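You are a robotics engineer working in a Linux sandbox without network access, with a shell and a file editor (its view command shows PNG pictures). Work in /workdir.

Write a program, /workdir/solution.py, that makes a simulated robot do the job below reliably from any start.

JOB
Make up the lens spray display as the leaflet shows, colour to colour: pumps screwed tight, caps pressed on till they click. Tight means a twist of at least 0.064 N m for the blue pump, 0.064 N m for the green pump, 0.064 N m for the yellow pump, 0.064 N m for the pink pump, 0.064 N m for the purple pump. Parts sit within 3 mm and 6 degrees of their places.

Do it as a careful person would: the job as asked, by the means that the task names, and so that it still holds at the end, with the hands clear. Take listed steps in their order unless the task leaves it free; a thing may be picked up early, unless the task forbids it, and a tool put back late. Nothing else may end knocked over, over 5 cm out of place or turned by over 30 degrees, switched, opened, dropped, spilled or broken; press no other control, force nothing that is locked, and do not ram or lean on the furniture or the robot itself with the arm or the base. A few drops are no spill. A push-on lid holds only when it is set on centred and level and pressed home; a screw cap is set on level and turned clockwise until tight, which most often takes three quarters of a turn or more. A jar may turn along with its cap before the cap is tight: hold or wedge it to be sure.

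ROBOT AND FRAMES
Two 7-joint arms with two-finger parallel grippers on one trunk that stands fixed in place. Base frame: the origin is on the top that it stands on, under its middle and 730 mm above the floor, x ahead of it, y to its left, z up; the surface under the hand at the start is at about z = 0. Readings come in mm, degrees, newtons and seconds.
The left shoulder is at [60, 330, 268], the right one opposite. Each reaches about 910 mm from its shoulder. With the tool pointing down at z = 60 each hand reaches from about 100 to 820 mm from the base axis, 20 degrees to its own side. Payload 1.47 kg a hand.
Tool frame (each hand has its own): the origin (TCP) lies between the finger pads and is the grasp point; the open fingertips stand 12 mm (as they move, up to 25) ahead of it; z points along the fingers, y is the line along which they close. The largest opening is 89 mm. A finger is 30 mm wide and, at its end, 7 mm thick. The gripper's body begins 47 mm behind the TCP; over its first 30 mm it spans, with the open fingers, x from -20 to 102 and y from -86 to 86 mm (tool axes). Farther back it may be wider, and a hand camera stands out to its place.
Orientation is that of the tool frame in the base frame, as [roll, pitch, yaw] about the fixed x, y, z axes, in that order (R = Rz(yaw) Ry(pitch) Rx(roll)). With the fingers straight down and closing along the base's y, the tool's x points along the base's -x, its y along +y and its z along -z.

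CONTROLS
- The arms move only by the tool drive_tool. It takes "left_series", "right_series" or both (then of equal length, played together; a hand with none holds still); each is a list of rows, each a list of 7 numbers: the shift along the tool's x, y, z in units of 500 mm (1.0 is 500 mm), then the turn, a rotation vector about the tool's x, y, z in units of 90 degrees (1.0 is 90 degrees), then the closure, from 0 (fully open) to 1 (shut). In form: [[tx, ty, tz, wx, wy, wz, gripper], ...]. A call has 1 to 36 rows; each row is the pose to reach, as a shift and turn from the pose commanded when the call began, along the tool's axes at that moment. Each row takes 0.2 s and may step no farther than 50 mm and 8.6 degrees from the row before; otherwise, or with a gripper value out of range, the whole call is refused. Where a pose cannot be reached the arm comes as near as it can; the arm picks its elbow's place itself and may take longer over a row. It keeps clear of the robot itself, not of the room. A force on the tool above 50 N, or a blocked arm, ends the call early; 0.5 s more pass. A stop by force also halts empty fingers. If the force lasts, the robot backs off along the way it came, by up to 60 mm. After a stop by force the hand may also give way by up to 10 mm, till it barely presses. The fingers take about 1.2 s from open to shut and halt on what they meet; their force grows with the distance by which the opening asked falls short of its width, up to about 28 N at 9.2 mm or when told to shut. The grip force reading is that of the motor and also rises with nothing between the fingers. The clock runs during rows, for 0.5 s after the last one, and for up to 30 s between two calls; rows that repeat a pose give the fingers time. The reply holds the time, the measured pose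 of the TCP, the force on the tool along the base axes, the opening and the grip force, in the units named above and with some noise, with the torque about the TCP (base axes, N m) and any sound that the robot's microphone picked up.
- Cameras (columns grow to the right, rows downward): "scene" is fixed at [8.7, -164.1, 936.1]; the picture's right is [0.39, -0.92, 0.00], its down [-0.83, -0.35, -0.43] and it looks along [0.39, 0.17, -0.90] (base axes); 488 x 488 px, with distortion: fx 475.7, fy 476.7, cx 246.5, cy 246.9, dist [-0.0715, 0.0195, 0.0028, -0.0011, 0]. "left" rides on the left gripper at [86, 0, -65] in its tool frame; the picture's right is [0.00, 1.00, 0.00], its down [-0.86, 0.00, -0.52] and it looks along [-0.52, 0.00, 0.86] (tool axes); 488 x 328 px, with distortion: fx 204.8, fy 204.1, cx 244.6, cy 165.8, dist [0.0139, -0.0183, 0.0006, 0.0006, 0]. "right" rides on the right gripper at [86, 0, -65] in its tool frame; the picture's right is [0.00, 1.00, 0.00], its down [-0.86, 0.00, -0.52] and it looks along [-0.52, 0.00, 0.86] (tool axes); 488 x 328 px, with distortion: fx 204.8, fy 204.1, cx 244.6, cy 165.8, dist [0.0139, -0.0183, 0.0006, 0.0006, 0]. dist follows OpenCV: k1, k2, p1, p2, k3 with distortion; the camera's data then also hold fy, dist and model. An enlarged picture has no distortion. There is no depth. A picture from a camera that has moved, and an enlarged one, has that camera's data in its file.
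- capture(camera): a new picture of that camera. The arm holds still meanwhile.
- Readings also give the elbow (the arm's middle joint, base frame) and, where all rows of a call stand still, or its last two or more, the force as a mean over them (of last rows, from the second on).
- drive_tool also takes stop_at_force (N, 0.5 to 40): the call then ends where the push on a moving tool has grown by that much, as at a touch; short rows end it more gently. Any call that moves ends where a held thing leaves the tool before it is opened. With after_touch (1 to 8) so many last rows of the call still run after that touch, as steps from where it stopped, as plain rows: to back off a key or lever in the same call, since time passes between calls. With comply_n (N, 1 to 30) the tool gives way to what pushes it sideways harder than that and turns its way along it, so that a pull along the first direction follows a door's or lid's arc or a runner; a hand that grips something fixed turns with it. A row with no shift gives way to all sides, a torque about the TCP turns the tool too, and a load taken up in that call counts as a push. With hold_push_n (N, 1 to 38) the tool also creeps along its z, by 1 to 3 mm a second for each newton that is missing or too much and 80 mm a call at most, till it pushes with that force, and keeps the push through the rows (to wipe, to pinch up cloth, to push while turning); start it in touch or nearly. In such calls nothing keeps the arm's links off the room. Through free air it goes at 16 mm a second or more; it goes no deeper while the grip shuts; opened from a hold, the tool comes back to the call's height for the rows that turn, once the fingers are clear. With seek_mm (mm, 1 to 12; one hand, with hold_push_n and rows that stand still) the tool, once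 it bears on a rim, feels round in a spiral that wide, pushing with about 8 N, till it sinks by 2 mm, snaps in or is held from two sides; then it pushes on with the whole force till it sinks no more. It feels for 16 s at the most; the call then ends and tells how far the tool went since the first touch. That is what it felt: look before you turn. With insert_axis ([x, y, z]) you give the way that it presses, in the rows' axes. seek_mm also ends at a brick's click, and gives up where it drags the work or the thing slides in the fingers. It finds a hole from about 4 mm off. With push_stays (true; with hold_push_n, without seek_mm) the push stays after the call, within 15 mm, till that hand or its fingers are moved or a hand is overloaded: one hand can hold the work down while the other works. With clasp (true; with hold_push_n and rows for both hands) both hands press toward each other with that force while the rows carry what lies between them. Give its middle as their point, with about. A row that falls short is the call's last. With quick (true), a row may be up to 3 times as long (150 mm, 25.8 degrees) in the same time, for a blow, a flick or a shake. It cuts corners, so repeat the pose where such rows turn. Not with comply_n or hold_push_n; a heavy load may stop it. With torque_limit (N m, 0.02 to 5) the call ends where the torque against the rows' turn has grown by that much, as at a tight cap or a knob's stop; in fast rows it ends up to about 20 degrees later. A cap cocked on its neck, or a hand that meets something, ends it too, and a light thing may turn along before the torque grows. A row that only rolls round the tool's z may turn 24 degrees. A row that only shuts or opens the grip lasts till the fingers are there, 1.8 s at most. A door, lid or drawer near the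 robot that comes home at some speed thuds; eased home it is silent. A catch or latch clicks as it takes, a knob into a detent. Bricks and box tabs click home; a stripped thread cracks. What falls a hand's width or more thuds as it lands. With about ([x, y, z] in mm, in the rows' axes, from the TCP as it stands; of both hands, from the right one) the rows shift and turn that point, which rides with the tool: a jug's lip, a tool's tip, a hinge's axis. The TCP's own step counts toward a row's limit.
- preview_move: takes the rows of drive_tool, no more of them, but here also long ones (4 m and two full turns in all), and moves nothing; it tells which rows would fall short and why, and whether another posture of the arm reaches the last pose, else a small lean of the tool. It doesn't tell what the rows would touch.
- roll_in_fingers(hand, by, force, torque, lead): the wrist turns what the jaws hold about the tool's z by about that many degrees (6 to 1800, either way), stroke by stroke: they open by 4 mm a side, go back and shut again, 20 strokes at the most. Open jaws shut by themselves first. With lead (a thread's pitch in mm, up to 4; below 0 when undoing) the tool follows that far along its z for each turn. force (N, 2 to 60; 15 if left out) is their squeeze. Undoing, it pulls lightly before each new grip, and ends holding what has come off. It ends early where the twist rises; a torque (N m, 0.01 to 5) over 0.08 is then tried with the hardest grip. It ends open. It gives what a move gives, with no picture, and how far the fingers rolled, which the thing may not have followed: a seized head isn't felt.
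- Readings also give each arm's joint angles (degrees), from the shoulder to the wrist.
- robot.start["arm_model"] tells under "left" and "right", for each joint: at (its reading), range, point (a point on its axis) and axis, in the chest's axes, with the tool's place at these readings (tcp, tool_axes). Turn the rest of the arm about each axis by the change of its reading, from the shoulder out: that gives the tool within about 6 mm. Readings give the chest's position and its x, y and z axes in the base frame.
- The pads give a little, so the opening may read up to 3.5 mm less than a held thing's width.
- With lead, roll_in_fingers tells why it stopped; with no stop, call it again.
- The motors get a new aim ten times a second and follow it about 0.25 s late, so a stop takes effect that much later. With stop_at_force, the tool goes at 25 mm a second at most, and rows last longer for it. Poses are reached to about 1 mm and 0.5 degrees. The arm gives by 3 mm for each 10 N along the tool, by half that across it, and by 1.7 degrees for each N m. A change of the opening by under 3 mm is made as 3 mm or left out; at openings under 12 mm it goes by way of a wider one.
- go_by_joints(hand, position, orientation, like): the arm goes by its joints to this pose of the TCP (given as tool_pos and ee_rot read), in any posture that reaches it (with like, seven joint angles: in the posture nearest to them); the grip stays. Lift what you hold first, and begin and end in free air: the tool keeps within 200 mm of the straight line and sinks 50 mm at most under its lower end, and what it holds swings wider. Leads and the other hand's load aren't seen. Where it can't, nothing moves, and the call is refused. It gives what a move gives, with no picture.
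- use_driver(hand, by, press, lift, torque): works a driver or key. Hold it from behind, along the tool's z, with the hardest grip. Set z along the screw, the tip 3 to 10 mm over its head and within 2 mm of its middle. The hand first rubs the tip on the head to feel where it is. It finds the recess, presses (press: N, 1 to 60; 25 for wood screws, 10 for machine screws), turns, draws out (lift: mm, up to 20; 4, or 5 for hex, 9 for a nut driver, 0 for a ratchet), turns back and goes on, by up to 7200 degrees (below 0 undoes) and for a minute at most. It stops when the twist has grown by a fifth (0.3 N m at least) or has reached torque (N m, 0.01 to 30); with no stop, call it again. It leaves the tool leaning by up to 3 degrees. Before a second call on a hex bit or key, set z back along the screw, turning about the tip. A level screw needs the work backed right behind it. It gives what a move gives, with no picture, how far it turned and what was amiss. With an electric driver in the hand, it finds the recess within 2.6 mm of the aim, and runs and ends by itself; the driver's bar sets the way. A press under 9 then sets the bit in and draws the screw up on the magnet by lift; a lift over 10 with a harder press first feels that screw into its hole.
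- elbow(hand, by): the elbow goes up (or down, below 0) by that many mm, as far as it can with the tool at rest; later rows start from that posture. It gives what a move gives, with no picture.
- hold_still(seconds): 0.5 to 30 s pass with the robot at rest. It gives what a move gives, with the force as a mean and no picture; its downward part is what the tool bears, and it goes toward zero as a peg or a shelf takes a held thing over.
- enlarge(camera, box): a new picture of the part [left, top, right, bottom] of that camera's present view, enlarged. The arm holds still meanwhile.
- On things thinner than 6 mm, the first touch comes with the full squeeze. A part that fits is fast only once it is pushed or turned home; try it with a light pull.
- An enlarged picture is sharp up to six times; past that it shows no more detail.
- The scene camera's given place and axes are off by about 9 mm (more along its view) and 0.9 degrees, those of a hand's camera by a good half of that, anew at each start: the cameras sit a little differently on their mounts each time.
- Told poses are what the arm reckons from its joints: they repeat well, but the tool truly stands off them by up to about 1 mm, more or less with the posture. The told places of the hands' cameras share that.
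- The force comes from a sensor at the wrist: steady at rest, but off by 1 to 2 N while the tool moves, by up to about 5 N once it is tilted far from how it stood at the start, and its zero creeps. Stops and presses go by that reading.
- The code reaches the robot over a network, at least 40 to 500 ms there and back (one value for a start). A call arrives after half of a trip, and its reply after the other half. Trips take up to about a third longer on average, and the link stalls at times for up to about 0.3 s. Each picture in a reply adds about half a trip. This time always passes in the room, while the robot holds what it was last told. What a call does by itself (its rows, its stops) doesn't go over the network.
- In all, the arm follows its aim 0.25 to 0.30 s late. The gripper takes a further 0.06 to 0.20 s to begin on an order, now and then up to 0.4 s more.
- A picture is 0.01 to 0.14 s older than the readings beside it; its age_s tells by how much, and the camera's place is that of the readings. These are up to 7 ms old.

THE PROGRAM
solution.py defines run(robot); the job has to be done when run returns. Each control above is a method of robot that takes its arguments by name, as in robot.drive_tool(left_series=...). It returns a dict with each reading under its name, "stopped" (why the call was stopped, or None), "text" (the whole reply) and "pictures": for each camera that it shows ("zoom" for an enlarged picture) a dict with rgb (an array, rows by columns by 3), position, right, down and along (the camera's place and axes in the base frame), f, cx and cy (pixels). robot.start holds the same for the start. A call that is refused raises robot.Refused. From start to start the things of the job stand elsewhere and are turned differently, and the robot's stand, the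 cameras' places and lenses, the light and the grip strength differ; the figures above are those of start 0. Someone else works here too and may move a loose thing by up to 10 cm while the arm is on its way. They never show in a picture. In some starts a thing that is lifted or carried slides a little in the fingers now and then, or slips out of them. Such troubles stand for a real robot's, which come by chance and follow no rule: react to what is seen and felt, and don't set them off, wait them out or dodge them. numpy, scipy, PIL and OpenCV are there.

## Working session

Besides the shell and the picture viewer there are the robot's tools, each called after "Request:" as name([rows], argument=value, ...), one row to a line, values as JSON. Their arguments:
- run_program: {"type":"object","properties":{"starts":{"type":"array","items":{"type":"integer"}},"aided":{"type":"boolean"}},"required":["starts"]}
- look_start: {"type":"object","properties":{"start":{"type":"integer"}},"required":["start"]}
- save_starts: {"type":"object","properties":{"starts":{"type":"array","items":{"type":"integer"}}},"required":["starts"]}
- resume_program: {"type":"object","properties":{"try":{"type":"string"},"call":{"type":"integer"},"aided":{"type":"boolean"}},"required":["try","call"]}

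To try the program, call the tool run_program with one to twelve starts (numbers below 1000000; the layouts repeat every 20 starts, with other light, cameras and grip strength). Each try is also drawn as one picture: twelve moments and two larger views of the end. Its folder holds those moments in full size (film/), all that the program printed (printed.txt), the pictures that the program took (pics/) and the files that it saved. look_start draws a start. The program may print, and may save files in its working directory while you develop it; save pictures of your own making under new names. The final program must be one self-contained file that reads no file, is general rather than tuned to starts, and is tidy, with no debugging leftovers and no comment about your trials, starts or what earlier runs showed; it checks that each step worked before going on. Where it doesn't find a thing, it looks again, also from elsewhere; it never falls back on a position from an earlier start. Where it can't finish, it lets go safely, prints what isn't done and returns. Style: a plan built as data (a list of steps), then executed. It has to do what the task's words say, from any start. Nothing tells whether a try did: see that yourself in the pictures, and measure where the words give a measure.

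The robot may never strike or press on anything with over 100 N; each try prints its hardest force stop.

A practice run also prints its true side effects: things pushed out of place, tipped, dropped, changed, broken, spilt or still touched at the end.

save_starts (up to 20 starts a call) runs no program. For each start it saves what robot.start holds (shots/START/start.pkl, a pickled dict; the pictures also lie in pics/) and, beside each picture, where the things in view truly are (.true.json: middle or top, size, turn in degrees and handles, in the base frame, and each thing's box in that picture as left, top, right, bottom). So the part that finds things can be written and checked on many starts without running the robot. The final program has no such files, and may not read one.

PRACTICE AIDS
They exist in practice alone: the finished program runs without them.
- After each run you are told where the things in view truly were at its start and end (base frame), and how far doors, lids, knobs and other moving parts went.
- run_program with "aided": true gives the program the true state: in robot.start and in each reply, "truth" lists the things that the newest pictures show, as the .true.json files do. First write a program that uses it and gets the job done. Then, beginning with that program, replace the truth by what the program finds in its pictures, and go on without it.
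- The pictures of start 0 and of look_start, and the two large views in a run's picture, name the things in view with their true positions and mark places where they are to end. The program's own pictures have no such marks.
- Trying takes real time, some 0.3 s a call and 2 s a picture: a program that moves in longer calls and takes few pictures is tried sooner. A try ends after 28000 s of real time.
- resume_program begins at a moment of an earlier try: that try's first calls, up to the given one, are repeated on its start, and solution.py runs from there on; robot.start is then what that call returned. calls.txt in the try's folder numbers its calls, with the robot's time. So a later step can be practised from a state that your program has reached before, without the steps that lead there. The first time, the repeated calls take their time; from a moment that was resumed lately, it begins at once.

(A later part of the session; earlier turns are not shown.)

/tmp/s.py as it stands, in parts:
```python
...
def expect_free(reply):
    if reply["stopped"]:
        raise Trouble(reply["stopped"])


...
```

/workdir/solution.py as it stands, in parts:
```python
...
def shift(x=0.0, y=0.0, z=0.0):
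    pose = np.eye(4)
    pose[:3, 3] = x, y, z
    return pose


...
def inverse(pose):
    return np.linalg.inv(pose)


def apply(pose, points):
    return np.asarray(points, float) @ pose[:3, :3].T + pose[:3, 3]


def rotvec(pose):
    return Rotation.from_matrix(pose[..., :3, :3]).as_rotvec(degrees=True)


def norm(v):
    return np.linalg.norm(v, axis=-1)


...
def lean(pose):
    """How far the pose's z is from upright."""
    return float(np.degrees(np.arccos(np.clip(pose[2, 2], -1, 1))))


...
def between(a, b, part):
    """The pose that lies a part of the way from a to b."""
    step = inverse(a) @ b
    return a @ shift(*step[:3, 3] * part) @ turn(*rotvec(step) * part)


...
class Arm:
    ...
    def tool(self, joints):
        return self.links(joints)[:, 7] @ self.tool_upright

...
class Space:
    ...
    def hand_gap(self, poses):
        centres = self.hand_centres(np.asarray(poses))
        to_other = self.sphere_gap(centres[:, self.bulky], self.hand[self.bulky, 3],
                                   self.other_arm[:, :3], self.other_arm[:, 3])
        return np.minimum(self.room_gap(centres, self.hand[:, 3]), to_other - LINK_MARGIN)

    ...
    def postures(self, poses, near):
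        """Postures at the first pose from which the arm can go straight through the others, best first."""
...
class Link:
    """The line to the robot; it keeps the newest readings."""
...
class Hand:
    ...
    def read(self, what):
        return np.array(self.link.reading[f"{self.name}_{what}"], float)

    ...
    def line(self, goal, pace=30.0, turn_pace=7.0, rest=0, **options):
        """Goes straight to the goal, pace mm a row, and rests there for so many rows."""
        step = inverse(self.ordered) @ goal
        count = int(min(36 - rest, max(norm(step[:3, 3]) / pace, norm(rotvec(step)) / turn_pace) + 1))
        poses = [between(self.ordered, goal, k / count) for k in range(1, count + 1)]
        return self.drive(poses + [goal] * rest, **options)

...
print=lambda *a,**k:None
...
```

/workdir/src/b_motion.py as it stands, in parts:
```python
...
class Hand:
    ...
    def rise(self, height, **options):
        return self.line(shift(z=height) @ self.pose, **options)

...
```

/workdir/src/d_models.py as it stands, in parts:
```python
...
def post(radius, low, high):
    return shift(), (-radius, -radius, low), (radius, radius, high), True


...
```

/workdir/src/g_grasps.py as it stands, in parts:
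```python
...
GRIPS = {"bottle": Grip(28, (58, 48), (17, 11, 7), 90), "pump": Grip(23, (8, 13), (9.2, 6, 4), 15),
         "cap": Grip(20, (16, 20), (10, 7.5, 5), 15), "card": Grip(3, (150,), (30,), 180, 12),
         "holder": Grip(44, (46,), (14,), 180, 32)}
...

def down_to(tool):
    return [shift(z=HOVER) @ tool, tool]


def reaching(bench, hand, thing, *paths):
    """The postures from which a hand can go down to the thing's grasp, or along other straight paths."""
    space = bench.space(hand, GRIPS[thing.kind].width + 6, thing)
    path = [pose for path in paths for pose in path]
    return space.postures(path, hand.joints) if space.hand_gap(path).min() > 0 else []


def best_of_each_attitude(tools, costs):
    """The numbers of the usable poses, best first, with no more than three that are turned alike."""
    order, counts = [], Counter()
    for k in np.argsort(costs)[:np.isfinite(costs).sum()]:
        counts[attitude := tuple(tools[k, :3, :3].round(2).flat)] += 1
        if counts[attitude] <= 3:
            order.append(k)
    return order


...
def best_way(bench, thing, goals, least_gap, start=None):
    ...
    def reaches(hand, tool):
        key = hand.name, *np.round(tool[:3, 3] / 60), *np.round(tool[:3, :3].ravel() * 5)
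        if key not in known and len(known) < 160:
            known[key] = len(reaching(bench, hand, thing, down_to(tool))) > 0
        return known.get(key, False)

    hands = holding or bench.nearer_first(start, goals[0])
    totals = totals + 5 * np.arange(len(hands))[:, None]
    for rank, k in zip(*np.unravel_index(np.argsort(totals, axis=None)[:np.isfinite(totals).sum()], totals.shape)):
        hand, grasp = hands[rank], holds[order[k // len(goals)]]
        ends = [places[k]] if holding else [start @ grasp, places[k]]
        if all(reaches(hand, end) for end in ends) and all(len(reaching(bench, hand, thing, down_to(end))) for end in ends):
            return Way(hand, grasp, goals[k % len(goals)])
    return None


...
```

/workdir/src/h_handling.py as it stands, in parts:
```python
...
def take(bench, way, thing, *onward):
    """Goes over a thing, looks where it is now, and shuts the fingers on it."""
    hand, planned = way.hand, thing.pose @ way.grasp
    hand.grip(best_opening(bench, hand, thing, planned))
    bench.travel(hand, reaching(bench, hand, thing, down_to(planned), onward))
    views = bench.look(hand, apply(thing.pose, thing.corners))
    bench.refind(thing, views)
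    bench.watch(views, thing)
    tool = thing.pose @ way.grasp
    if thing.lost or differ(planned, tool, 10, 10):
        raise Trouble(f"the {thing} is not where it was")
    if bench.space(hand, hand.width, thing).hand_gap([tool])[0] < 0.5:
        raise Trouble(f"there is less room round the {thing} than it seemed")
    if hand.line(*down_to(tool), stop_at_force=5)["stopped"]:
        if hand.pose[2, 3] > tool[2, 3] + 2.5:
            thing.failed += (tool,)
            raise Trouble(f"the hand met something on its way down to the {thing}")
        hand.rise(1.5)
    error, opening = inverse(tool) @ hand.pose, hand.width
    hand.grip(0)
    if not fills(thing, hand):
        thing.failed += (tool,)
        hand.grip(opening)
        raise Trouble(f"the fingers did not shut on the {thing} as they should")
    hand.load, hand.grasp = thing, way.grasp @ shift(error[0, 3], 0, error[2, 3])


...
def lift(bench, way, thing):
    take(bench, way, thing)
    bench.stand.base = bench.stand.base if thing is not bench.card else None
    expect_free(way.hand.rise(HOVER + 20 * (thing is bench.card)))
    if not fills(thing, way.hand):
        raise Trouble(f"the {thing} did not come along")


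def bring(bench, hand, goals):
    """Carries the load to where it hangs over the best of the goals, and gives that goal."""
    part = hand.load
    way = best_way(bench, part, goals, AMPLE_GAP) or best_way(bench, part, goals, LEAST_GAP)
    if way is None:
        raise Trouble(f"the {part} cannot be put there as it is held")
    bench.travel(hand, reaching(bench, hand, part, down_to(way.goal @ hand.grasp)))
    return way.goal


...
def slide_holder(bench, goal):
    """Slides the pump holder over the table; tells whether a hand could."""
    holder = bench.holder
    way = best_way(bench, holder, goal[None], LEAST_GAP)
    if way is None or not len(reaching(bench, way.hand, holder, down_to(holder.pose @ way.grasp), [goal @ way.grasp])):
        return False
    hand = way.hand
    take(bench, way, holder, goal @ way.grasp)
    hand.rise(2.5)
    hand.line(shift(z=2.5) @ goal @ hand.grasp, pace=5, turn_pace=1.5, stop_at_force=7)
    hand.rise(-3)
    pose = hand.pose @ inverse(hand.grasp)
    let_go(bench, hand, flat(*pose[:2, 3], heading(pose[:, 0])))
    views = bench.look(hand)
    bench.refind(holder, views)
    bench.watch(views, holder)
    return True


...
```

View /workdir/runs/025_start26/pics/000_scene.png

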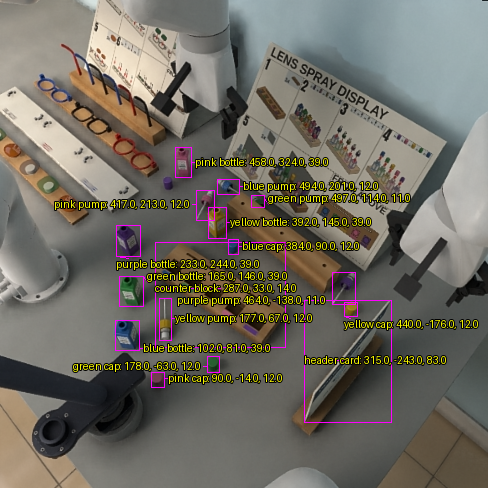

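```bash
cd /workdir; python3 - <<'EOF'
s=open('src/g_grasps.py').read()
a=s.index('def down_to(');b=s.index('def best_of_each')
s=s[:a]+'''def down_to(tool):
    """The way from the air to a pose: straight down, but along the fingers where the mast hangs over the table."""
    slanted = norm(tool[:2, 3]) < 135 and tool[2, 2] < -0.6
    back = tool[:3, 2] / tool[2, 2] if slanted else np.array([0, 0, 1])
    return [shift(*back * HOVER) @ tool, tool]


def reaching(bench, hand, thing, tool, *onward):
    """The postures from which a hand can go down to a pose at a thing, and straight on from there."""
    space, path = bench.space(hand, GRIPS[thing.kind].width + 6, thing), [*down_to(tool), *onward]
    poses = [between(a, b, part) for a, b in zip(path, path[1:]) for part in np.linspace(0, 1, 9)]
    return space.postures(path, hand.joints) if space.hand_gap(poses).min() > 1 else []


'''+s[b:]
s=s.replace('reaching(bench, hand, thing, down_to(tool))','reaching(bench, hand, thing, tool)').replace('reaching(bench, hand, thing, down_to(end))','reaching(bench, hand, thing, end)')
open('src/g_grasps.py','w').write(s)
s=open('src/h_handling.py').read()
s=s.replace('reaching(bench, hand, thing, down_to(planned), onward)','reaching(bench, hand, thing, planned, *onward)')
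s=s.replace('reaching(bench, hand, part, down_to(way.goal @ hand.grasp))','reaching(bench, hand, part, way.goal @ hand.grasp)')
s=s.replace('reaching(bench, way.hand, holder, down_to(holder.pose @ way.grasp), [goal @ way.grasp])','reaching(bench, way.hand, holder, holder.pose @ way.grasp, goal @ way.grasp)')
s=s.replace('expect_free(way.hand.rise(HOVER + 20 * (thing is bench.card)))','expect_free(way.hand.line(down_to(way.hand.pose)[0]))')
open('src/h_handling.py','w').write(s)
EOF
cat > dev/trace.py <<'EOF'


# ================= development trace
import pickle,time,traceback
np.set_printoptions(precision=1,suppress=True,linewidth=250)
LOG=[];TR=[];TRUTH={};NOW=[0]
def T(*a): TR.append(f'{len(LOG)+1:4d} {NOW[0]:6.1f} '+' '.join(f'{x:.2f}' if isinstance(x,(float,np.floating)) else str(x) for x in a))
def P(*a): T(*a);print(TR[-1][:200])
def six(D): return np.r_[D[:3,3],rotvec(D)]
_call=Link.call
def _c(self,control,**k):
    try: r=_call(self,control,**k)
    except Trouble as e: LOG.append((control,k,str(e)));T('REFUSED',str(e)[:200]);raise
    LOG.append((control,k,{a:({c:{x:y for x,y in p.items() if x!='rgb'} for c,p in b.items()} if a=='pictures' else b) for a,b in r.items()}))
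    NOW[0]=r.get('t',NOW[0])
    for t in r.get('truth',[]): TRUTH[t['name']]=t
    if 'left_tool_pos' in r:
        h=k.get('hand') or ('left' if 'left_series' in k else 'right')
        extra=[l for l in r['text'].split('\n') if not l.startswith(('left_','right_','chest','t:')) and 'joints allow' not in l]
        if extra or 'hold_push_n' in k or 'stop_at_force' in k: T('   ',h[0],control[:5],{a:b for a,b in k.items() if 'series' not in a and a not in('position','orientation','like','insert_axis','hand')},np.array(r[h+'_tool_pos']),'w',r[h+'_gripper_width'],'F',np.array(r[h+'_contact_force']),'M',r[h+'_moment'],[e[:150] for e in extra])
    return r
Link.call=_c
def _wrap(owner,name,pre=None,post=None):
    f=owner[name] if isinstance(owner,dict) else getattr(owner,name)
    def w(*a,**k):
        s=pre(*a) if pre else None
        r=f(*a,**k)
        if post: post(r,s,*a)
        return r
    w.__name__=name
    if isinstance(owner,dict): owner[name]=w
    else: setattr(owner,name,w)
G_=globals()
def err(t,pose=None):
    pose=t.pose if pose is None else pose
    n={'block':'counter block','card':'header card','holder':'pump holder'}.get(t.kind,str(t))
    if n not in TRUTH or pose is None: return ''
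    return 'err '+str(apply(pose,[0,0,dict(bottle=38.5,pump=-7.25,cap=12,block=14,card=80,holder=28)[t.kind]])-TRUTH[n]['centre'])+f' tilt {lean(pose):.0f}/{TRUTH[n]["tilt"]}'
lam=lambda Q:round(float(np.degrees(np.arccos(np.clip(-Q[2,2],-1,1)))))
_wrap(G_,'take',lambda b,w,t,*o:T('TAKE',t,w.hand.name,'lean',lam(t.pose@w.grasp),lam(w.goal@w.grasp),'at',t.pose[:3,3]),lambda r,s,b,w,t,*o:T('  gripped',w.hand.width,six(inverse(w.grasp)@w.hand.grasp)))
def _rf(r,s,b,t,v,*a):
    d=six(inverse(s)@t.pose) if s is not None and t.pose is not None else np.zeros(6)
    if not a or r<.4 or abs(d[:3]).max()>2.5: (P if s is not None and (t.lost or abs(d[:3]).max()>10) else T)('  refind' if not a else '  watch',t,r,len(v),d,'LOST'*int(t.lost),err(t))
_wrap(Bench,'refind',lambda b,t,*a:t.pose,_rf)
def _ih(r,s,v,p,tool,g,sol):
    d=six(inverse(r[1])@g);(P if abs(d).max()>3 else T)('  in hand',p,r[0],len(v),d,err(p,tool@inverse(r[1])))
_wrap(G_,'match_in_hand',None,_ih)
_wrap(G_,'sight_block',None,lambda r,s,b,v:T('  sight',six(inverse(b.block.pose)@r)))
_wrap(G_,'offset_from',None,lambda r,s,b,v,p,pl:T('  offset',p,r[0],r[1],TRUTH.get(str(p),{}).get('centre'),TRUTH.get(str(p),{}).get('tilt')))
_wrap(G_,'lay_aside',None,lambda r,s,b,p,*a:r and P('laid aside',p))
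_wrap(G_,'slide_holder',lambda b,g:P('slide',(g-b.holder.pose)[:2,3]))
_wrap(G_,'screwing_stroke',None,lambda r,s,b,p:T('SCREW',p,r[0].name,r[2]))
_wrap(Bench,'search',lambda b:P('search',[str(t) for t in b.things if t.lost]))
_wrap(G_,'recover',lambda b:T('recover'))
_plan=make_plan
def make_plan():
    plan=_plan()
    def mk(f,s):
        def a(*x):
            T('STEP',s,s.tries)
            try: f(*x)
            except Trouble as e: (T if 'hard to get' in str(e) else P)('!!',s,':',e);raise
            finally: _save()
            if NOW[0]>LIMIT: raise SystemError('time')
        a.__name__=f.__name__;return a
    for s in plan: s.action=mk(s.action,s)
    return [s for s in plan if s.stage<=LAST]
LIMIT=2500;LAST=99
def _save(): open('trace.txt','w').write('\n'.join(TR)+'\n')
_run=run
def run(robot):
    t0=time.process_time()
    try: _run(robot)
    except Exception: print(traceback.format_exc()[-900:])
    finally:
        seeks=sum('seek_mm' in k for _,k,_ in LOG);print('calls',len(LOG),'t',NOW[0],'cpu',round(time.process_time()-t0),'seeks',seeks)
        _save();pickle.dump([('start',{},{a:b for a,b in robot.start.items() if a!='pictures'})]+LOG,open('log.pkl','wb'))
EOF
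cat > dev/build.sh <<'EOF'
cd /workdir; cat src/[a-z]_*.py dev/trace.py > solution.py; [ -n "$1" ] && echo "$1" >> solution.py; python3 -c "exec(open('solution.py').read())"
EOF
bash dev/build.sh; export OMP_NUM_THREADS=1; python3 dev/dry.py 26 2>&1 | cut -c1-700
```

```text
/workdir/src/b_motion.py:199: UserWarning: Gimbal lock detected. Setting third angle to zero since it is not possible to uniquely determine all angles.
  reply = getattr(self.robot, control)(**arguments)
/workdir/dev/dry.py:15: UserWarning: Gimbal lock detected. Setting third angle to zero since it is not possible to uniquely determine all angles.
  d0(**k)
26 cpu 11 sim 622 ok | blue pump:l 20/70 g6.8/6.8; !fit pump green: the green pump is hard to get at; yellow pump:l 21/70 g9.5/6.6; pink pump:l 21/70 g9.2/6.5; !fit pump purple: the purple pump is hard to get at; SLIDE [-32.  -0.]; green pump:r 2/90 g4.9/6.7; ASIDE purple pump; purple pump:r 15/90 g8.6/6.7; !press cap blue: the blue cap is hard to get at; SLIDE [24.  0.]; SLIDE [8. 0.]
```

```bash
cd /workdir; bash dev/build.sh "LIMIT=1000"
```

```text
(no output)
```

Request:
run_program(starts=[20,22,25,30], aided=true)

```text
start 20: the program ran to its end; ended at 881 s after 367 calls; force stops 0; side effects: purple pump is still touched; picture: runs/026_start20/film.png
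truly, at the start (base frame, mm): counter block middle [361.0, -54.0, 14.0], turned -88.0 degrees; blue bottle middle [372.0, 178.0, 39.0], turned -83.0 degrees; green bottle middle [171.0, 120.0, 39.0], turned 62.0 degrees; yellow bottle middle [462.0, 232.0, 39.0], turned -27.0 degrees; pink bottle middle [229.0, 27.0, 39.0], turned -25.0 degrees; purple bottle middle [105.0, 187.0, 39.0], turned -146.0 degrees; header card middle [407.0, -317.0, 83.0], turned -1.0 degrees; blue pump middle [481.0, 130.0, 12.0], turned -123.0 degrees; blue cap middle [254.0, -48.0, 12.0], turned 97.0 degrees; green pump middle [547.0, -130.0, 49.0], turned 108.0 degrees; green cap middle [578.0, 180.0, 12.0], turned 113.0 degrees; yellow pump middle [213.0, -240.0, 12.0], turned -111.0 degrees; yellow cap middle [285.0, 40.0, 12.0], turned -141.0 degrees; pink pump middle [434.0, -121.0, 12.0], turned 89.0 degrees; pink cap middle [379.0, -224.0, 12.0], turned 127.0 degrees; purple pump middle [273.0, -226.0, 12.0], turned -86.0 degrees
truly, at the end (base frame, mm): counter block middle [362.0, -57.0, 14.0], turned -86.0 degrees; blue bottle middle [343.0, 42.0, 47.0], turned -175.0 degrees; green bottle middle [347.0, -8.0, 47.0], turned 4.0 degrees; yellow bottle middle [350.0, -58.0, 47.0], turned 6.0 degrees; pink bottle middle [353.0, -108.0, 47.0], turned -176.0 degrees; purple bottle middle [357.0, -157.0, 47.0], turned 93.0 degrees; header card middle [407.0, -317.0, 83.0], turned -1.0 degrees; blue pump middle [343.0, 42.0, 67.0], turned -40.0 degrees; blue cap middle [254.0, -48.0, 12.0], turned 97.0 degrees; green pump middle [267.0, 22.0, 11.0], turned -94.0 degrees; green cap middle [578.0, 180.0, 12.0], turned 113.0 degrees; yellow pump middle [350.0, -58.0, 67.0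], turned -139.0 degrees; yellow cap middle [285.0, 44.0, 12.0], turned -142.0 degrees; pink pump middle [353.0, -108.0, 67.0], turned -37.0 degrees; pink cap middle [379.0, -224.0, 12.0], turned 127.0 degrees; purple pump middle [343.0, -151.0, 141.0], turned 4.0 degrees
 0.1 -23.8   0. ] err [-11.6  12.1  13.2] tilt 24/1
 178  398.9   in hand green pump 0.61 1 [ -2.    0.1  13.1   0.  -14.8   0. ] err [  1.1 -10.3 -12.6] tilt 15/2
 192  429.2 !! fit pump green : the green pump does not come tight
 224  507.8 !! fit pump yellow : the yellow pump binds before it is down
 234  531.4   in hand pink pump 0.13 1 [ -8.9  -0.   -4.    0.  -20.3   0. ] err [-9.4  9.5 17.9] tilt 20/0
 284  651.0 !! fit pump purple : the purple pump is not on its bottle
 284  651.0 search ['purple pump']
 294  667.5   watch purple pump 0.36 6 [-5.9  5.3  0.  -0.  -0.   0. ] LOST err [-3.7  6.5  0.4] tilt 0/9
 298  678.1   watch purple pump 0.39 9 [-0.4 -1.3 -0.  -0.  -0.   0. ] LOST err [-4.4  5.3  0.4] tilt 0/9
 302  689.8   watch purple pump 0.38 12 [ 0.   0.1 -0.  -0.  -0.   0. ] LOST err [-4.4  5.4  0.4] tilt 0/9
 307  703.7   watch purple pump 0.40 15 [ 0.7 -1.5 -0.  -0.  -0.   0. ] LOST err [-4.   3.7  0.4] tilt 0/9
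 316  732.8 !! fit pump green : stopped in row 5 (right hand): the force on the tool changed by as much as was asked; the commanded pose now lies on the row's line, as far along as the tool got
 347  799.1   in hand purple pump 0.32 1 [ 2.3 -0.3 -8.1  0.3 -4.  -0. ] err [ 7.  -4.9  8.4] tilt 4/9
 350  803.2   in hand purple pump 0.07 2 [-3.1 -0.2 -6.5  0.2 -9.1 -0. ] err [1.7 0.2 9. ] tilt 9/9
 357  822.9   in hand purple pump 0.18 2 [ -4.2  -0.2  -5.2   0.3 -17.2   0. ] err [-1.1  2.3  7.7] tilt 17/21
 364  852.5   in hand purple pump 0.10 2 [  4.7  -0.3  13.6   0.  -12.9   0. ] err [  5.1  -4.  -13.1] tilt 13/21
 368  880.4 !! fit pump purple : the purple pump does not go into its place
Not done: fit pump green, since the purple pump cannot be put there as it is held.
Not done: fit pump purple, since the purple pump cannot be put there as it is held.
Not done: press cap blue, since the purple pump cannot be put there as it is held.
Not done: press cap green, since the purple pump cannot be put there as it is held.
Not done: press cap yellow, since the purple pump cannot be put there as it is held.
Not done: press cap pink, since the purple pump cannot be put there as it is held.
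Not done: press cap purple, since the purple pump cannot be put there as it is held.
Not done: put holder back, since the purple pump cannot be put there as it is held.
Not done: slot card, since the purple pump cannot be put there as it is held.
Not done: withdraw, since the purple pump cannot be put there as it is held.
calls 367 t 880.4 cpu 97 seeks 8

start 22: the program ran to its end; ended at 844 s after 511 calls; force stops 0; side effects: blue pump is still touched; yellow pump is still touched; picture: runs/026_start22/film.png
truly, at the start (base frame, mm): counter block middle [330.0, -30.0, 14.0], turned -90.0 degrees; blue bottle middle [401.0, 178.0, 39.0], turned 44.0 degrees; green bottle middle [108.0, 142.0, 39.0], turned -178.0 degrees; yellow bottle middle [348.0, 221.0, 39.0], turned -76.0 degrees; pink bottle middle [445.0, 262.0, 39.0], turned 110.0 degrees; purple bottle middle [246.0, 195.0, 39.0], turned -147.0 degrees; header card middle [330.0, -253.0, 83.0], turned 0.0 degrees; blue pump middle [156.0, 211.0, 12.0], turned -24.0 degrees; blue cap middle [436.0, -311.0, 12.0], turned 51.0 degrees; green cap middle [281.0, -195.0, 12.0], turned 25.0 degrees; yellow pump middle [234.0, -15.0, 12.0], turned 3.0 degrees; yellow cap middle [243.0, 59.0, 12.0], turned -6.0 degrees; pink pump middle [410.0, 94.0, 12.0], turned -69.0 degrees; pink cap middle [154.0, -59.0, 12.0], turned 90.0 degrees; purple pump middle [106.0, -30.0, 12.0], turned -89.0 degrees; purple cap middle [164.0, 289.0, 12.0], turned 177.0 degrees
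truly, at the end (base frame, mm): counter block middle [329.0, -28.0, 14.0], turned -91.0 degrees; blue bottle middle [318.0, 71.0, 47.0], turned -90.0 degrees; green bottle middle [318.0, 22.0, 47.0], turned -179.0 degrees; yellow bottle middle [317.0, -28.0, 47.0], turned -91.0 degrees; pink bottle middle [316.0, -79.0, 47.0], turned -1.0 degrees; purple bottle middle [315.0, -128.0, 47.0], turned -90.0 degrees; header card middle [330.0, -253.0, 83.0], turned 0.0 degrees; blue pump middle [300.0, -20.0, 110.0], turned 137.0 degrees; blue cap middle [436.0, -311.0, 12.0], turned 51.0 degrees; green pump middle [318.0, 22.0, 67.0], turned 137.0 degrees; green cap middle [281.0, -195.0, 12.0], turned 25.0 degrees; yellow pump middle [317.0, -28.0, 67.0], turned -164.0 degrees; yellow cap middle [243.0, 59.0, 12.0], turned -6.0 degrees; pink pump middle [410.0, 94.0, 12.0], turned -69.0 degrees; pink cap middle [154.0, -59.0, 12.0], turned 90.0 degrees; purple pump middle [119.0, 23.0, 11.0], turned -1.0 degrees
0.35 1 [-10.5 -24.1   0.    0.    0.   -0.5]  err [118.2   3.4  -0. ] tilt 0/0
 264  514.6   refind block 0.21 1 [0. 0. 0. 0. 0. 0.] LOST err [118.2   3.4  -0. ] tilt 0/0
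 264  514.6 !! fit pump blue : the block is not where it was
 267  519.4   in hand blue pump 0.51 1 [ 1.6 -0.2 -0.3  0.1 -5.   0. ] err [  0.9   2.8 -11.3] tilt 95/118
Not done: fit pump blue, since stopped in row 2 (left hand): the force on the tool changed by as much as was asked; the commanded pose now lies on the row's line, as far along as the tool got.
Not done: fit pump pink, since stopped in row 3 (left hand): the force on the tool changed by as much as was asked; the commanded pose now lies on the row's line, as far along as the tool got.
Not done: fit pump purple, since stopped in row 2 (left hand): the force on the tool changed by as much as was asked; the commanded pose now lies on the row's line, as far along as the tool got.
Not done: press cap blue, since stopped in row 3 (left hand): the force on the tool changed by as much as was asked; the commanded pose now lies on the row's line, as far along as the tool got.
Not done: press cap green, since stopped in row 2 (left hand): the force on the tool changed by as much as was asked; the commanded pose now lies on the row's line, as far along as the tool got.
Not done: press cap yellow, since stopped in row 3 (left hand): the force on the tool changed by as much as was asked; the commanded pose now lies on the row's line, as far along as the tool got.
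Not done: press cap pink, since stopped in row 2 (left hand): the force on the tool changed by as much as was asked; the commanded pose now lies on the row's line, as far along as the tool got.
Not done: press cap purple, since stopped in row 2 (left hand): the force on the tool changed by as much as was asked; the commanded pose now lies on the row's line, as far along as the tool got.
Not done: put holder back, since stopped in row 2 (left hand): the force on the tool changed by as much as was asked; the commanded pose now lies on the row's line, as far along as the tool got.
Not done: slot card, since stopped in row 3 (left hand): the force on the tool changed by as much as was asked; the commanded pose now lies on the row's line, as far along as the tool got.
Not done: withdraw, since stopped in row 2 (left hand): the force on the tool changed by as much as was asked; the commanded pose now lies on the row's line, as far along as the tool got.
calls 511 t 843.8 cpu 98 seeks 5

start 25: the program ran to its end; ended at 685 s after 337 calls; force stops 0; side effects: pink pump is still touched; picture: runs/026_start25/film.png
truly, at the start (base frame, mm): counter block middle [380.0, 20.0, 14.0], turned -90.0 degrees; blue bottle middle [399.0, 271.0, 39.0], turned 64.0 degrees; green bottle middle [323.0, 291.0, 39.0], turned 85.0 degrees; yellow bottle middle [296.0, 82.0, 39.0], turned -170.0 degrees; pink bottle middle [260.0, 280.0, 39.0], turned -81.0 degrees; purple bottle middle [480.0, 207.0, 39.0], turned -59.0 degrees; header card middle [343.0, -235.0, 83.0], turned -31.0 degrees; blue pump middle [468.0, 12.0, 12.0], turned -88.0 degrees; blue cap middle [189.0, 48.0, 12.0], turned 18.0 degrees; green pump middle [258.0, -11.0, 12.0], turned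 -36.0 degrees; green cap middle [189.0, -86.0, 12.0], turned -73.0 degrees; yellow pump middle [492.0, 279.0, 12.0], turned -158.0 degrees; yellow cap middle [165.0, 100.0, 12.0], turned 13.0 degrees; pink pump middle [371.0, 212.0, 12.0], turned -20.0 degrees; pink cap middle [448.0, 131.0, 12.0], turned 65.0 degrees; purple pump middle [269.0, 158.0, 12.0], turned 138.0 degrees
truly, at the end (base frame, mm): counter block middle [380.0, 20.0, 14.0], turned -90.0 degrees; blue bottle middle [368.0, 120.0, 47.0], turned -90.0 degrees; green bottle middle [368.0, 70.0, 47.0], turned 0.0 degrees; yellow bottle middle [368.0, 20.0, 47.0], turned 91.0 degrees; pink bottle middle [367.0, -30.0, 47.0], turned 90.0 degrees; purple bottle middle [367.0, -80.0, 47.0], turned -90.0 degrees; header card middle [343.0, -235.0, 83.0], turned -31.0 degrees; blue pump middle [405.0, 195.0, 17.0], turned 168.0 degrees; blue cap middle [189.0, 48.0, 12.0], turned 18.0 degrees; green pump middle [263.0, -12.0, 11.0], turned 90.0 degrees; green cap middle [189.0, -86.0, 12.0], turned -73.0 degrees; yellow pump middle [368.0, 20.0, 67.0], turned -45.0 degrees; yellow cap middle [165.0, 100.0, 12.0], turned 13.0 degrees; pink pump middle [371.0, -30.0, 142.0], turned 13.0 degrees; pink cap middle [448.0, 131.0, 12.0], turned 65.0 degrees; purple pump middle [367.0, -80.0, 73.0], turned 94.0 degrees
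0. -0. -0.] LOST err [-0.1 -0.4 -0.4] tilt 0/0
 200  389.6 !! fit pump pink : the block is not where it was
 202  395.4   in hand pink pump 0.44 1 [  6.9  -0.1  -4.    0.1 -11.8  -0.1] err [1.3 0.8 1.2] tilt 78/90
 206  405.7 search ['block']
 225  430.0   in hand purple pump 0.59 1 [-1.2  0.1 -0.3 -0.   4.5  0.1] err [ 1.4  0.5 -0.5] tilt 5/1
 228  433.4   in hand purple pump 0.74 2 [-1.6  0.1  2.3 -0.  -4.2 -0.1] err [ 2.1 -0.3 -4.5] tilt 4/3
 243  464.7 !! fit pump purple : the purple pump binds before it is down
 243  464.7 slide [48.   0.1]
 265  505.1   in hand blue pump 0.62 1 [-5.5  0.3  6.6 -0.1  9.7  0. ] err [ 0.4 -8.9 -4.9] tilt 10/0
 281  544.0 !! fit pump blue : the blue pump does not come tight
 291  561.2   in hand green pump 0.23 1 [ 3.8  0.3  9.6 -0.1 23.7  0.1] err [ -4.    0.3 -12.8] tilt 24/0
 291  561.2   refind block 0.05 1 [ 0.  0.  0. -0. -0.  0.] LOST err [ 0.7 -0.1 -0.4] tilt 0/0
 291  561.2 !! fit pump green : the block is not where it was
 298  577.6 search ['block']
 317  602.1   in hand pink pump 0.22 1 [-2.6 -0.  -3.1 -0.  11.8  0. ] err [ 0.7 -0.1  0.4] tilt 12/14
 320  605.6   in hand pink pump 0.09 2 [-5.3  0.1 -1.  -0.2 14.7  0.1] err [-0.7 -0.5 -0.7] tilt 15/14
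 327  630.4   in hand pink pump 0.23 2 [ 8.7 -0.  12.1 -0.  20.1  0. ] err [  6.1   3.5 -19.8] tilt 20/17
 334  660.8   in hand pink pump 0.23 2 [ 8.2 -0.  12.1 -0.  23.9  0. ] err [  7.8   4.8 -19.4] tilt 24/17
 338  684.5 !! fit pump pink : the pink pump does not go into its place
Not done: fit pump blue, since the pink pump cannot be put there as it is held.
Not done: fit pump green, since the pink pump cannot be put there as it is held.
Not done: fit pump pink, since the pink pump cannot be put there as it is held.
Not done: fit pump purple, since the pink pump cannot be put there as it is held.
Not done: press cap blue, since the pink pump cannot be put there as it is held.
Not done: press cap green, since the pink pump cannot be put there as it is held.
Not done: press cap yellow, since the pink pump cannot be put there as it is held.
Not done: press cap pink, since the pink pump cannot be put there as it is held.
Not done: press cap purple, since the pink pump cannot be put there as it is held.
Not done: put holder back, since the pink pump cannot be put there as it is held.
Not done: slot card, since the pink pump cannot be put there as it is held.
Not done: withdraw, since the pink pump cannot be put there as it is held.
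calls 337 t 684.5 cpu 76 seeks 8

start 30: the program ran to its end; ended at 1204 s after 495 calls; force stops 0; side effects: none; picture: runs/026_start30/film.png
truly, at the start (base frame, mm): counter block middle [360.0, -66.0, 14.0], turned -89.0 degrees; blue bottle middle [321.0, 156.0, 39.0], turned 178.0 degrees; green bottle middle [267.0, 115.0, 39.0], turned -92.0 degrees; yellow bottle middle [395.0, 149.0, 39.0], turned 6.0 degrees; pink bottle middle [276.0, 24.0, 39.0], turned -165.0 degrees; purple bottle middle [90.0, 91.0, 39.0], turned -98.0 degrees; header card middle [379.0, -350.0, 83.0], turned 1.0 degrees; blue pump middle [446.0, -123.0, 12.0], turned 85.0 degrees; blue cap middle [232.0, -232.0, 12.0], turned 72.0 degrees; green pump middle [386.0, -258.0, 12.0], turned -178.0 degrees; green cap middle [287.0, -68.0, 12.0], turned 99.0 degrees; yellow pump middle [445.0, 19.0, 12.0], turned 71.0 degrees; yellow cap middle [108.0, -75.0, 12.0], turned -156.0 degrees; pink pump middle [450.0, 119.0, 12.0], turned 95.0 degrees; pink cap middle [160.0, 9.0, 12.0], turned 127.0 degrees; purple pump middle [523.0, -311.0, 12.0], turned 89.0 degrees
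truly, at the end (base frame, mm): counter block middle [358.0, -71.0, 14.0], turned -90.0 degrees; blue bottle middle [347.0, 29.0, 47.0], turned 91.0 degrees; green bottle middle [346.0, -21.0, 47.0], turned -178.0 degrees; yellow bottle middle [346.0, -71.0, 47.0], turned 0.0 degrees; pink bottle middle [346.0, -121.0, 47.0], turned 92.0 degrees; purple bottle middle [345.0, -171.0, 47.0], turned 91.0 degrees; header card middle [379.0, -350.0, 83.0], turned 1.0 degrees; blue pump middle [347.0, 29.0, 67.0], turned 153.0 degrees; blue cap middle [232.0, -232.0, 12.0], turned 72.0 degrees; green pump middle [346.0, -21.0, 67.0], turned -180.0 degrees; green cap middle [287.0, -68.0, 12.0], turned 99.0 degrees; yellow pump middle [346.0, -71.0, 67.0], turned 116.0 degrees; yellow cap middle [108.0, -75.0, 12.0], turned -156.0 degrees; pink pump middle [346.0, -121.0, 67.0], turned -56.0 degrees; pink cap middle [160.0, 9.0, 12.0], turned 127.0 degrees; purple pump middle [345.0, -171.0, 67.0], turned -30.0 degrees
-2.8 -0.   3.4 -0.  -2.8 -0.1] err [ 5.9 -2.4 -3.2] tilt 3/13
 200  487.2 !! fit pump green : the green pump does not go into its place
 239  580.8 !! fit pump yellow : the yellow pump binds before it is down
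 249  604.4   in hand pink pump 0.15 1 [ 8.8  0.3  1.5 -0.1 25.4  0. ] err [-14.5   4.9 -15. ] tilt 25/2
 249  604.4   refind block 0.09 1 [ 0. -0.  0. -0. -0.  0.] LOST err [-1.  -0.8 -0.7] tilt 0/0
 249  604.4 !! fit pump pink : the block is not where it was
 256  623.3 search ['block']
 276  657.7   refind block 0.22 1 [ 0.  0.  0.  0. -0.  0.] LOST err [-0.2 -0.2 -0.7] tilt 0/0
 276  657.7 !! fit pump purple : the block is not where it was
 283  676.1 search ['block']
 301  716.5   in hand green pump 0.13 1 [ 0.7  0.4  5.3 -0.1 19.2 -0.1] err [ 1.8  0.8 -8.8] tilt 19/19
 301  716.5   refind block 0.06 1 [ 0. -0.  0. -0. -0. -0.] LOST err [-0.6 -0.2 -0.7] tilt 0/0
 301  716.5 !! fit pump green : the block is not where it was
 304  723.1   in hand green pump 0.33 1 [-0.1 -0.2 -2.8  0.1  3.  -0.1] err [ 1.4  1.3 -2.7] tilt 93/109
 308  735.2 search ['block']
 339  802.3   in hand pink pump 0.23 1 [-0.5  0.1 -1.4  0.1 -8.1 -0.1] err [-2.1  2.5  2.8] tilt 8/1
 342  806.5   in hand pink pump 0.14 2 [ -6.1   0.2  -6.9   0.1 -24.4  -0.1] err [-7.2  7.1 18.7] tilt 24/1
 377  890.8   in hand purple pump 0.15 1 [ 5.3 -0.  13.2  0.  23.3 -0. ] err [  4.5  -4.7 -20.6] tilt 23/1
 380  894.9   in hand purple pump 0.09 2 [  6.8  -0.2  -4.8  -0.1 -11.6   0.2] err [ 2.7 -3.6  3.7] tilt 11/1
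 414  978.0   in hand green pump 0.62 1 [-4.2 -0.   6.8 -0.   6.7 -0.1] err [ 6.8 -3.3 -4.6] tilt 7/3
 435 1062.4 !! fit pump green : the green pump does not go into its place
 438 1069.8   in hand green pump 0.60 1 [-7.9 -0.2  0.4  0.  10.6 -0.1] err [  5.7   5.1 -10. ] tilt 79/100
 453 1106.7   in hand green pump 0.29 1 [ 6.6  0.  14.   0.  19.9 -0. ] err [ -6.4   3.4 -20.7] tilt 20/1
 475 1156.0 !! fit pump green : the green pump binds before it is down
Traceback (most recent call last):
  File "solution.py", line 1984, in run
    try: _run(robot)
         ~~~~^^^^^^^
  File "solution.py", line 1907, in run
    undone = execute(bench, make_plan())
  File "solution.py", line 1895, in execute
    step.action(bench, step.colour, step.tries > 1)
    ~~~~~~~~~~~^^^^^^^^^^^^^^^^^^^^^^^^^^^^^^^^^^^^
  File "solution.py", line 1975, in a
    if NOW[0]>LIMIT: raise SystemError('time')
                     ^^^^^^^^^^^^^^^^^^^^^^^^^
SystemError: time

calls 495 t 1202.7 cpu 79 seeks 11
```

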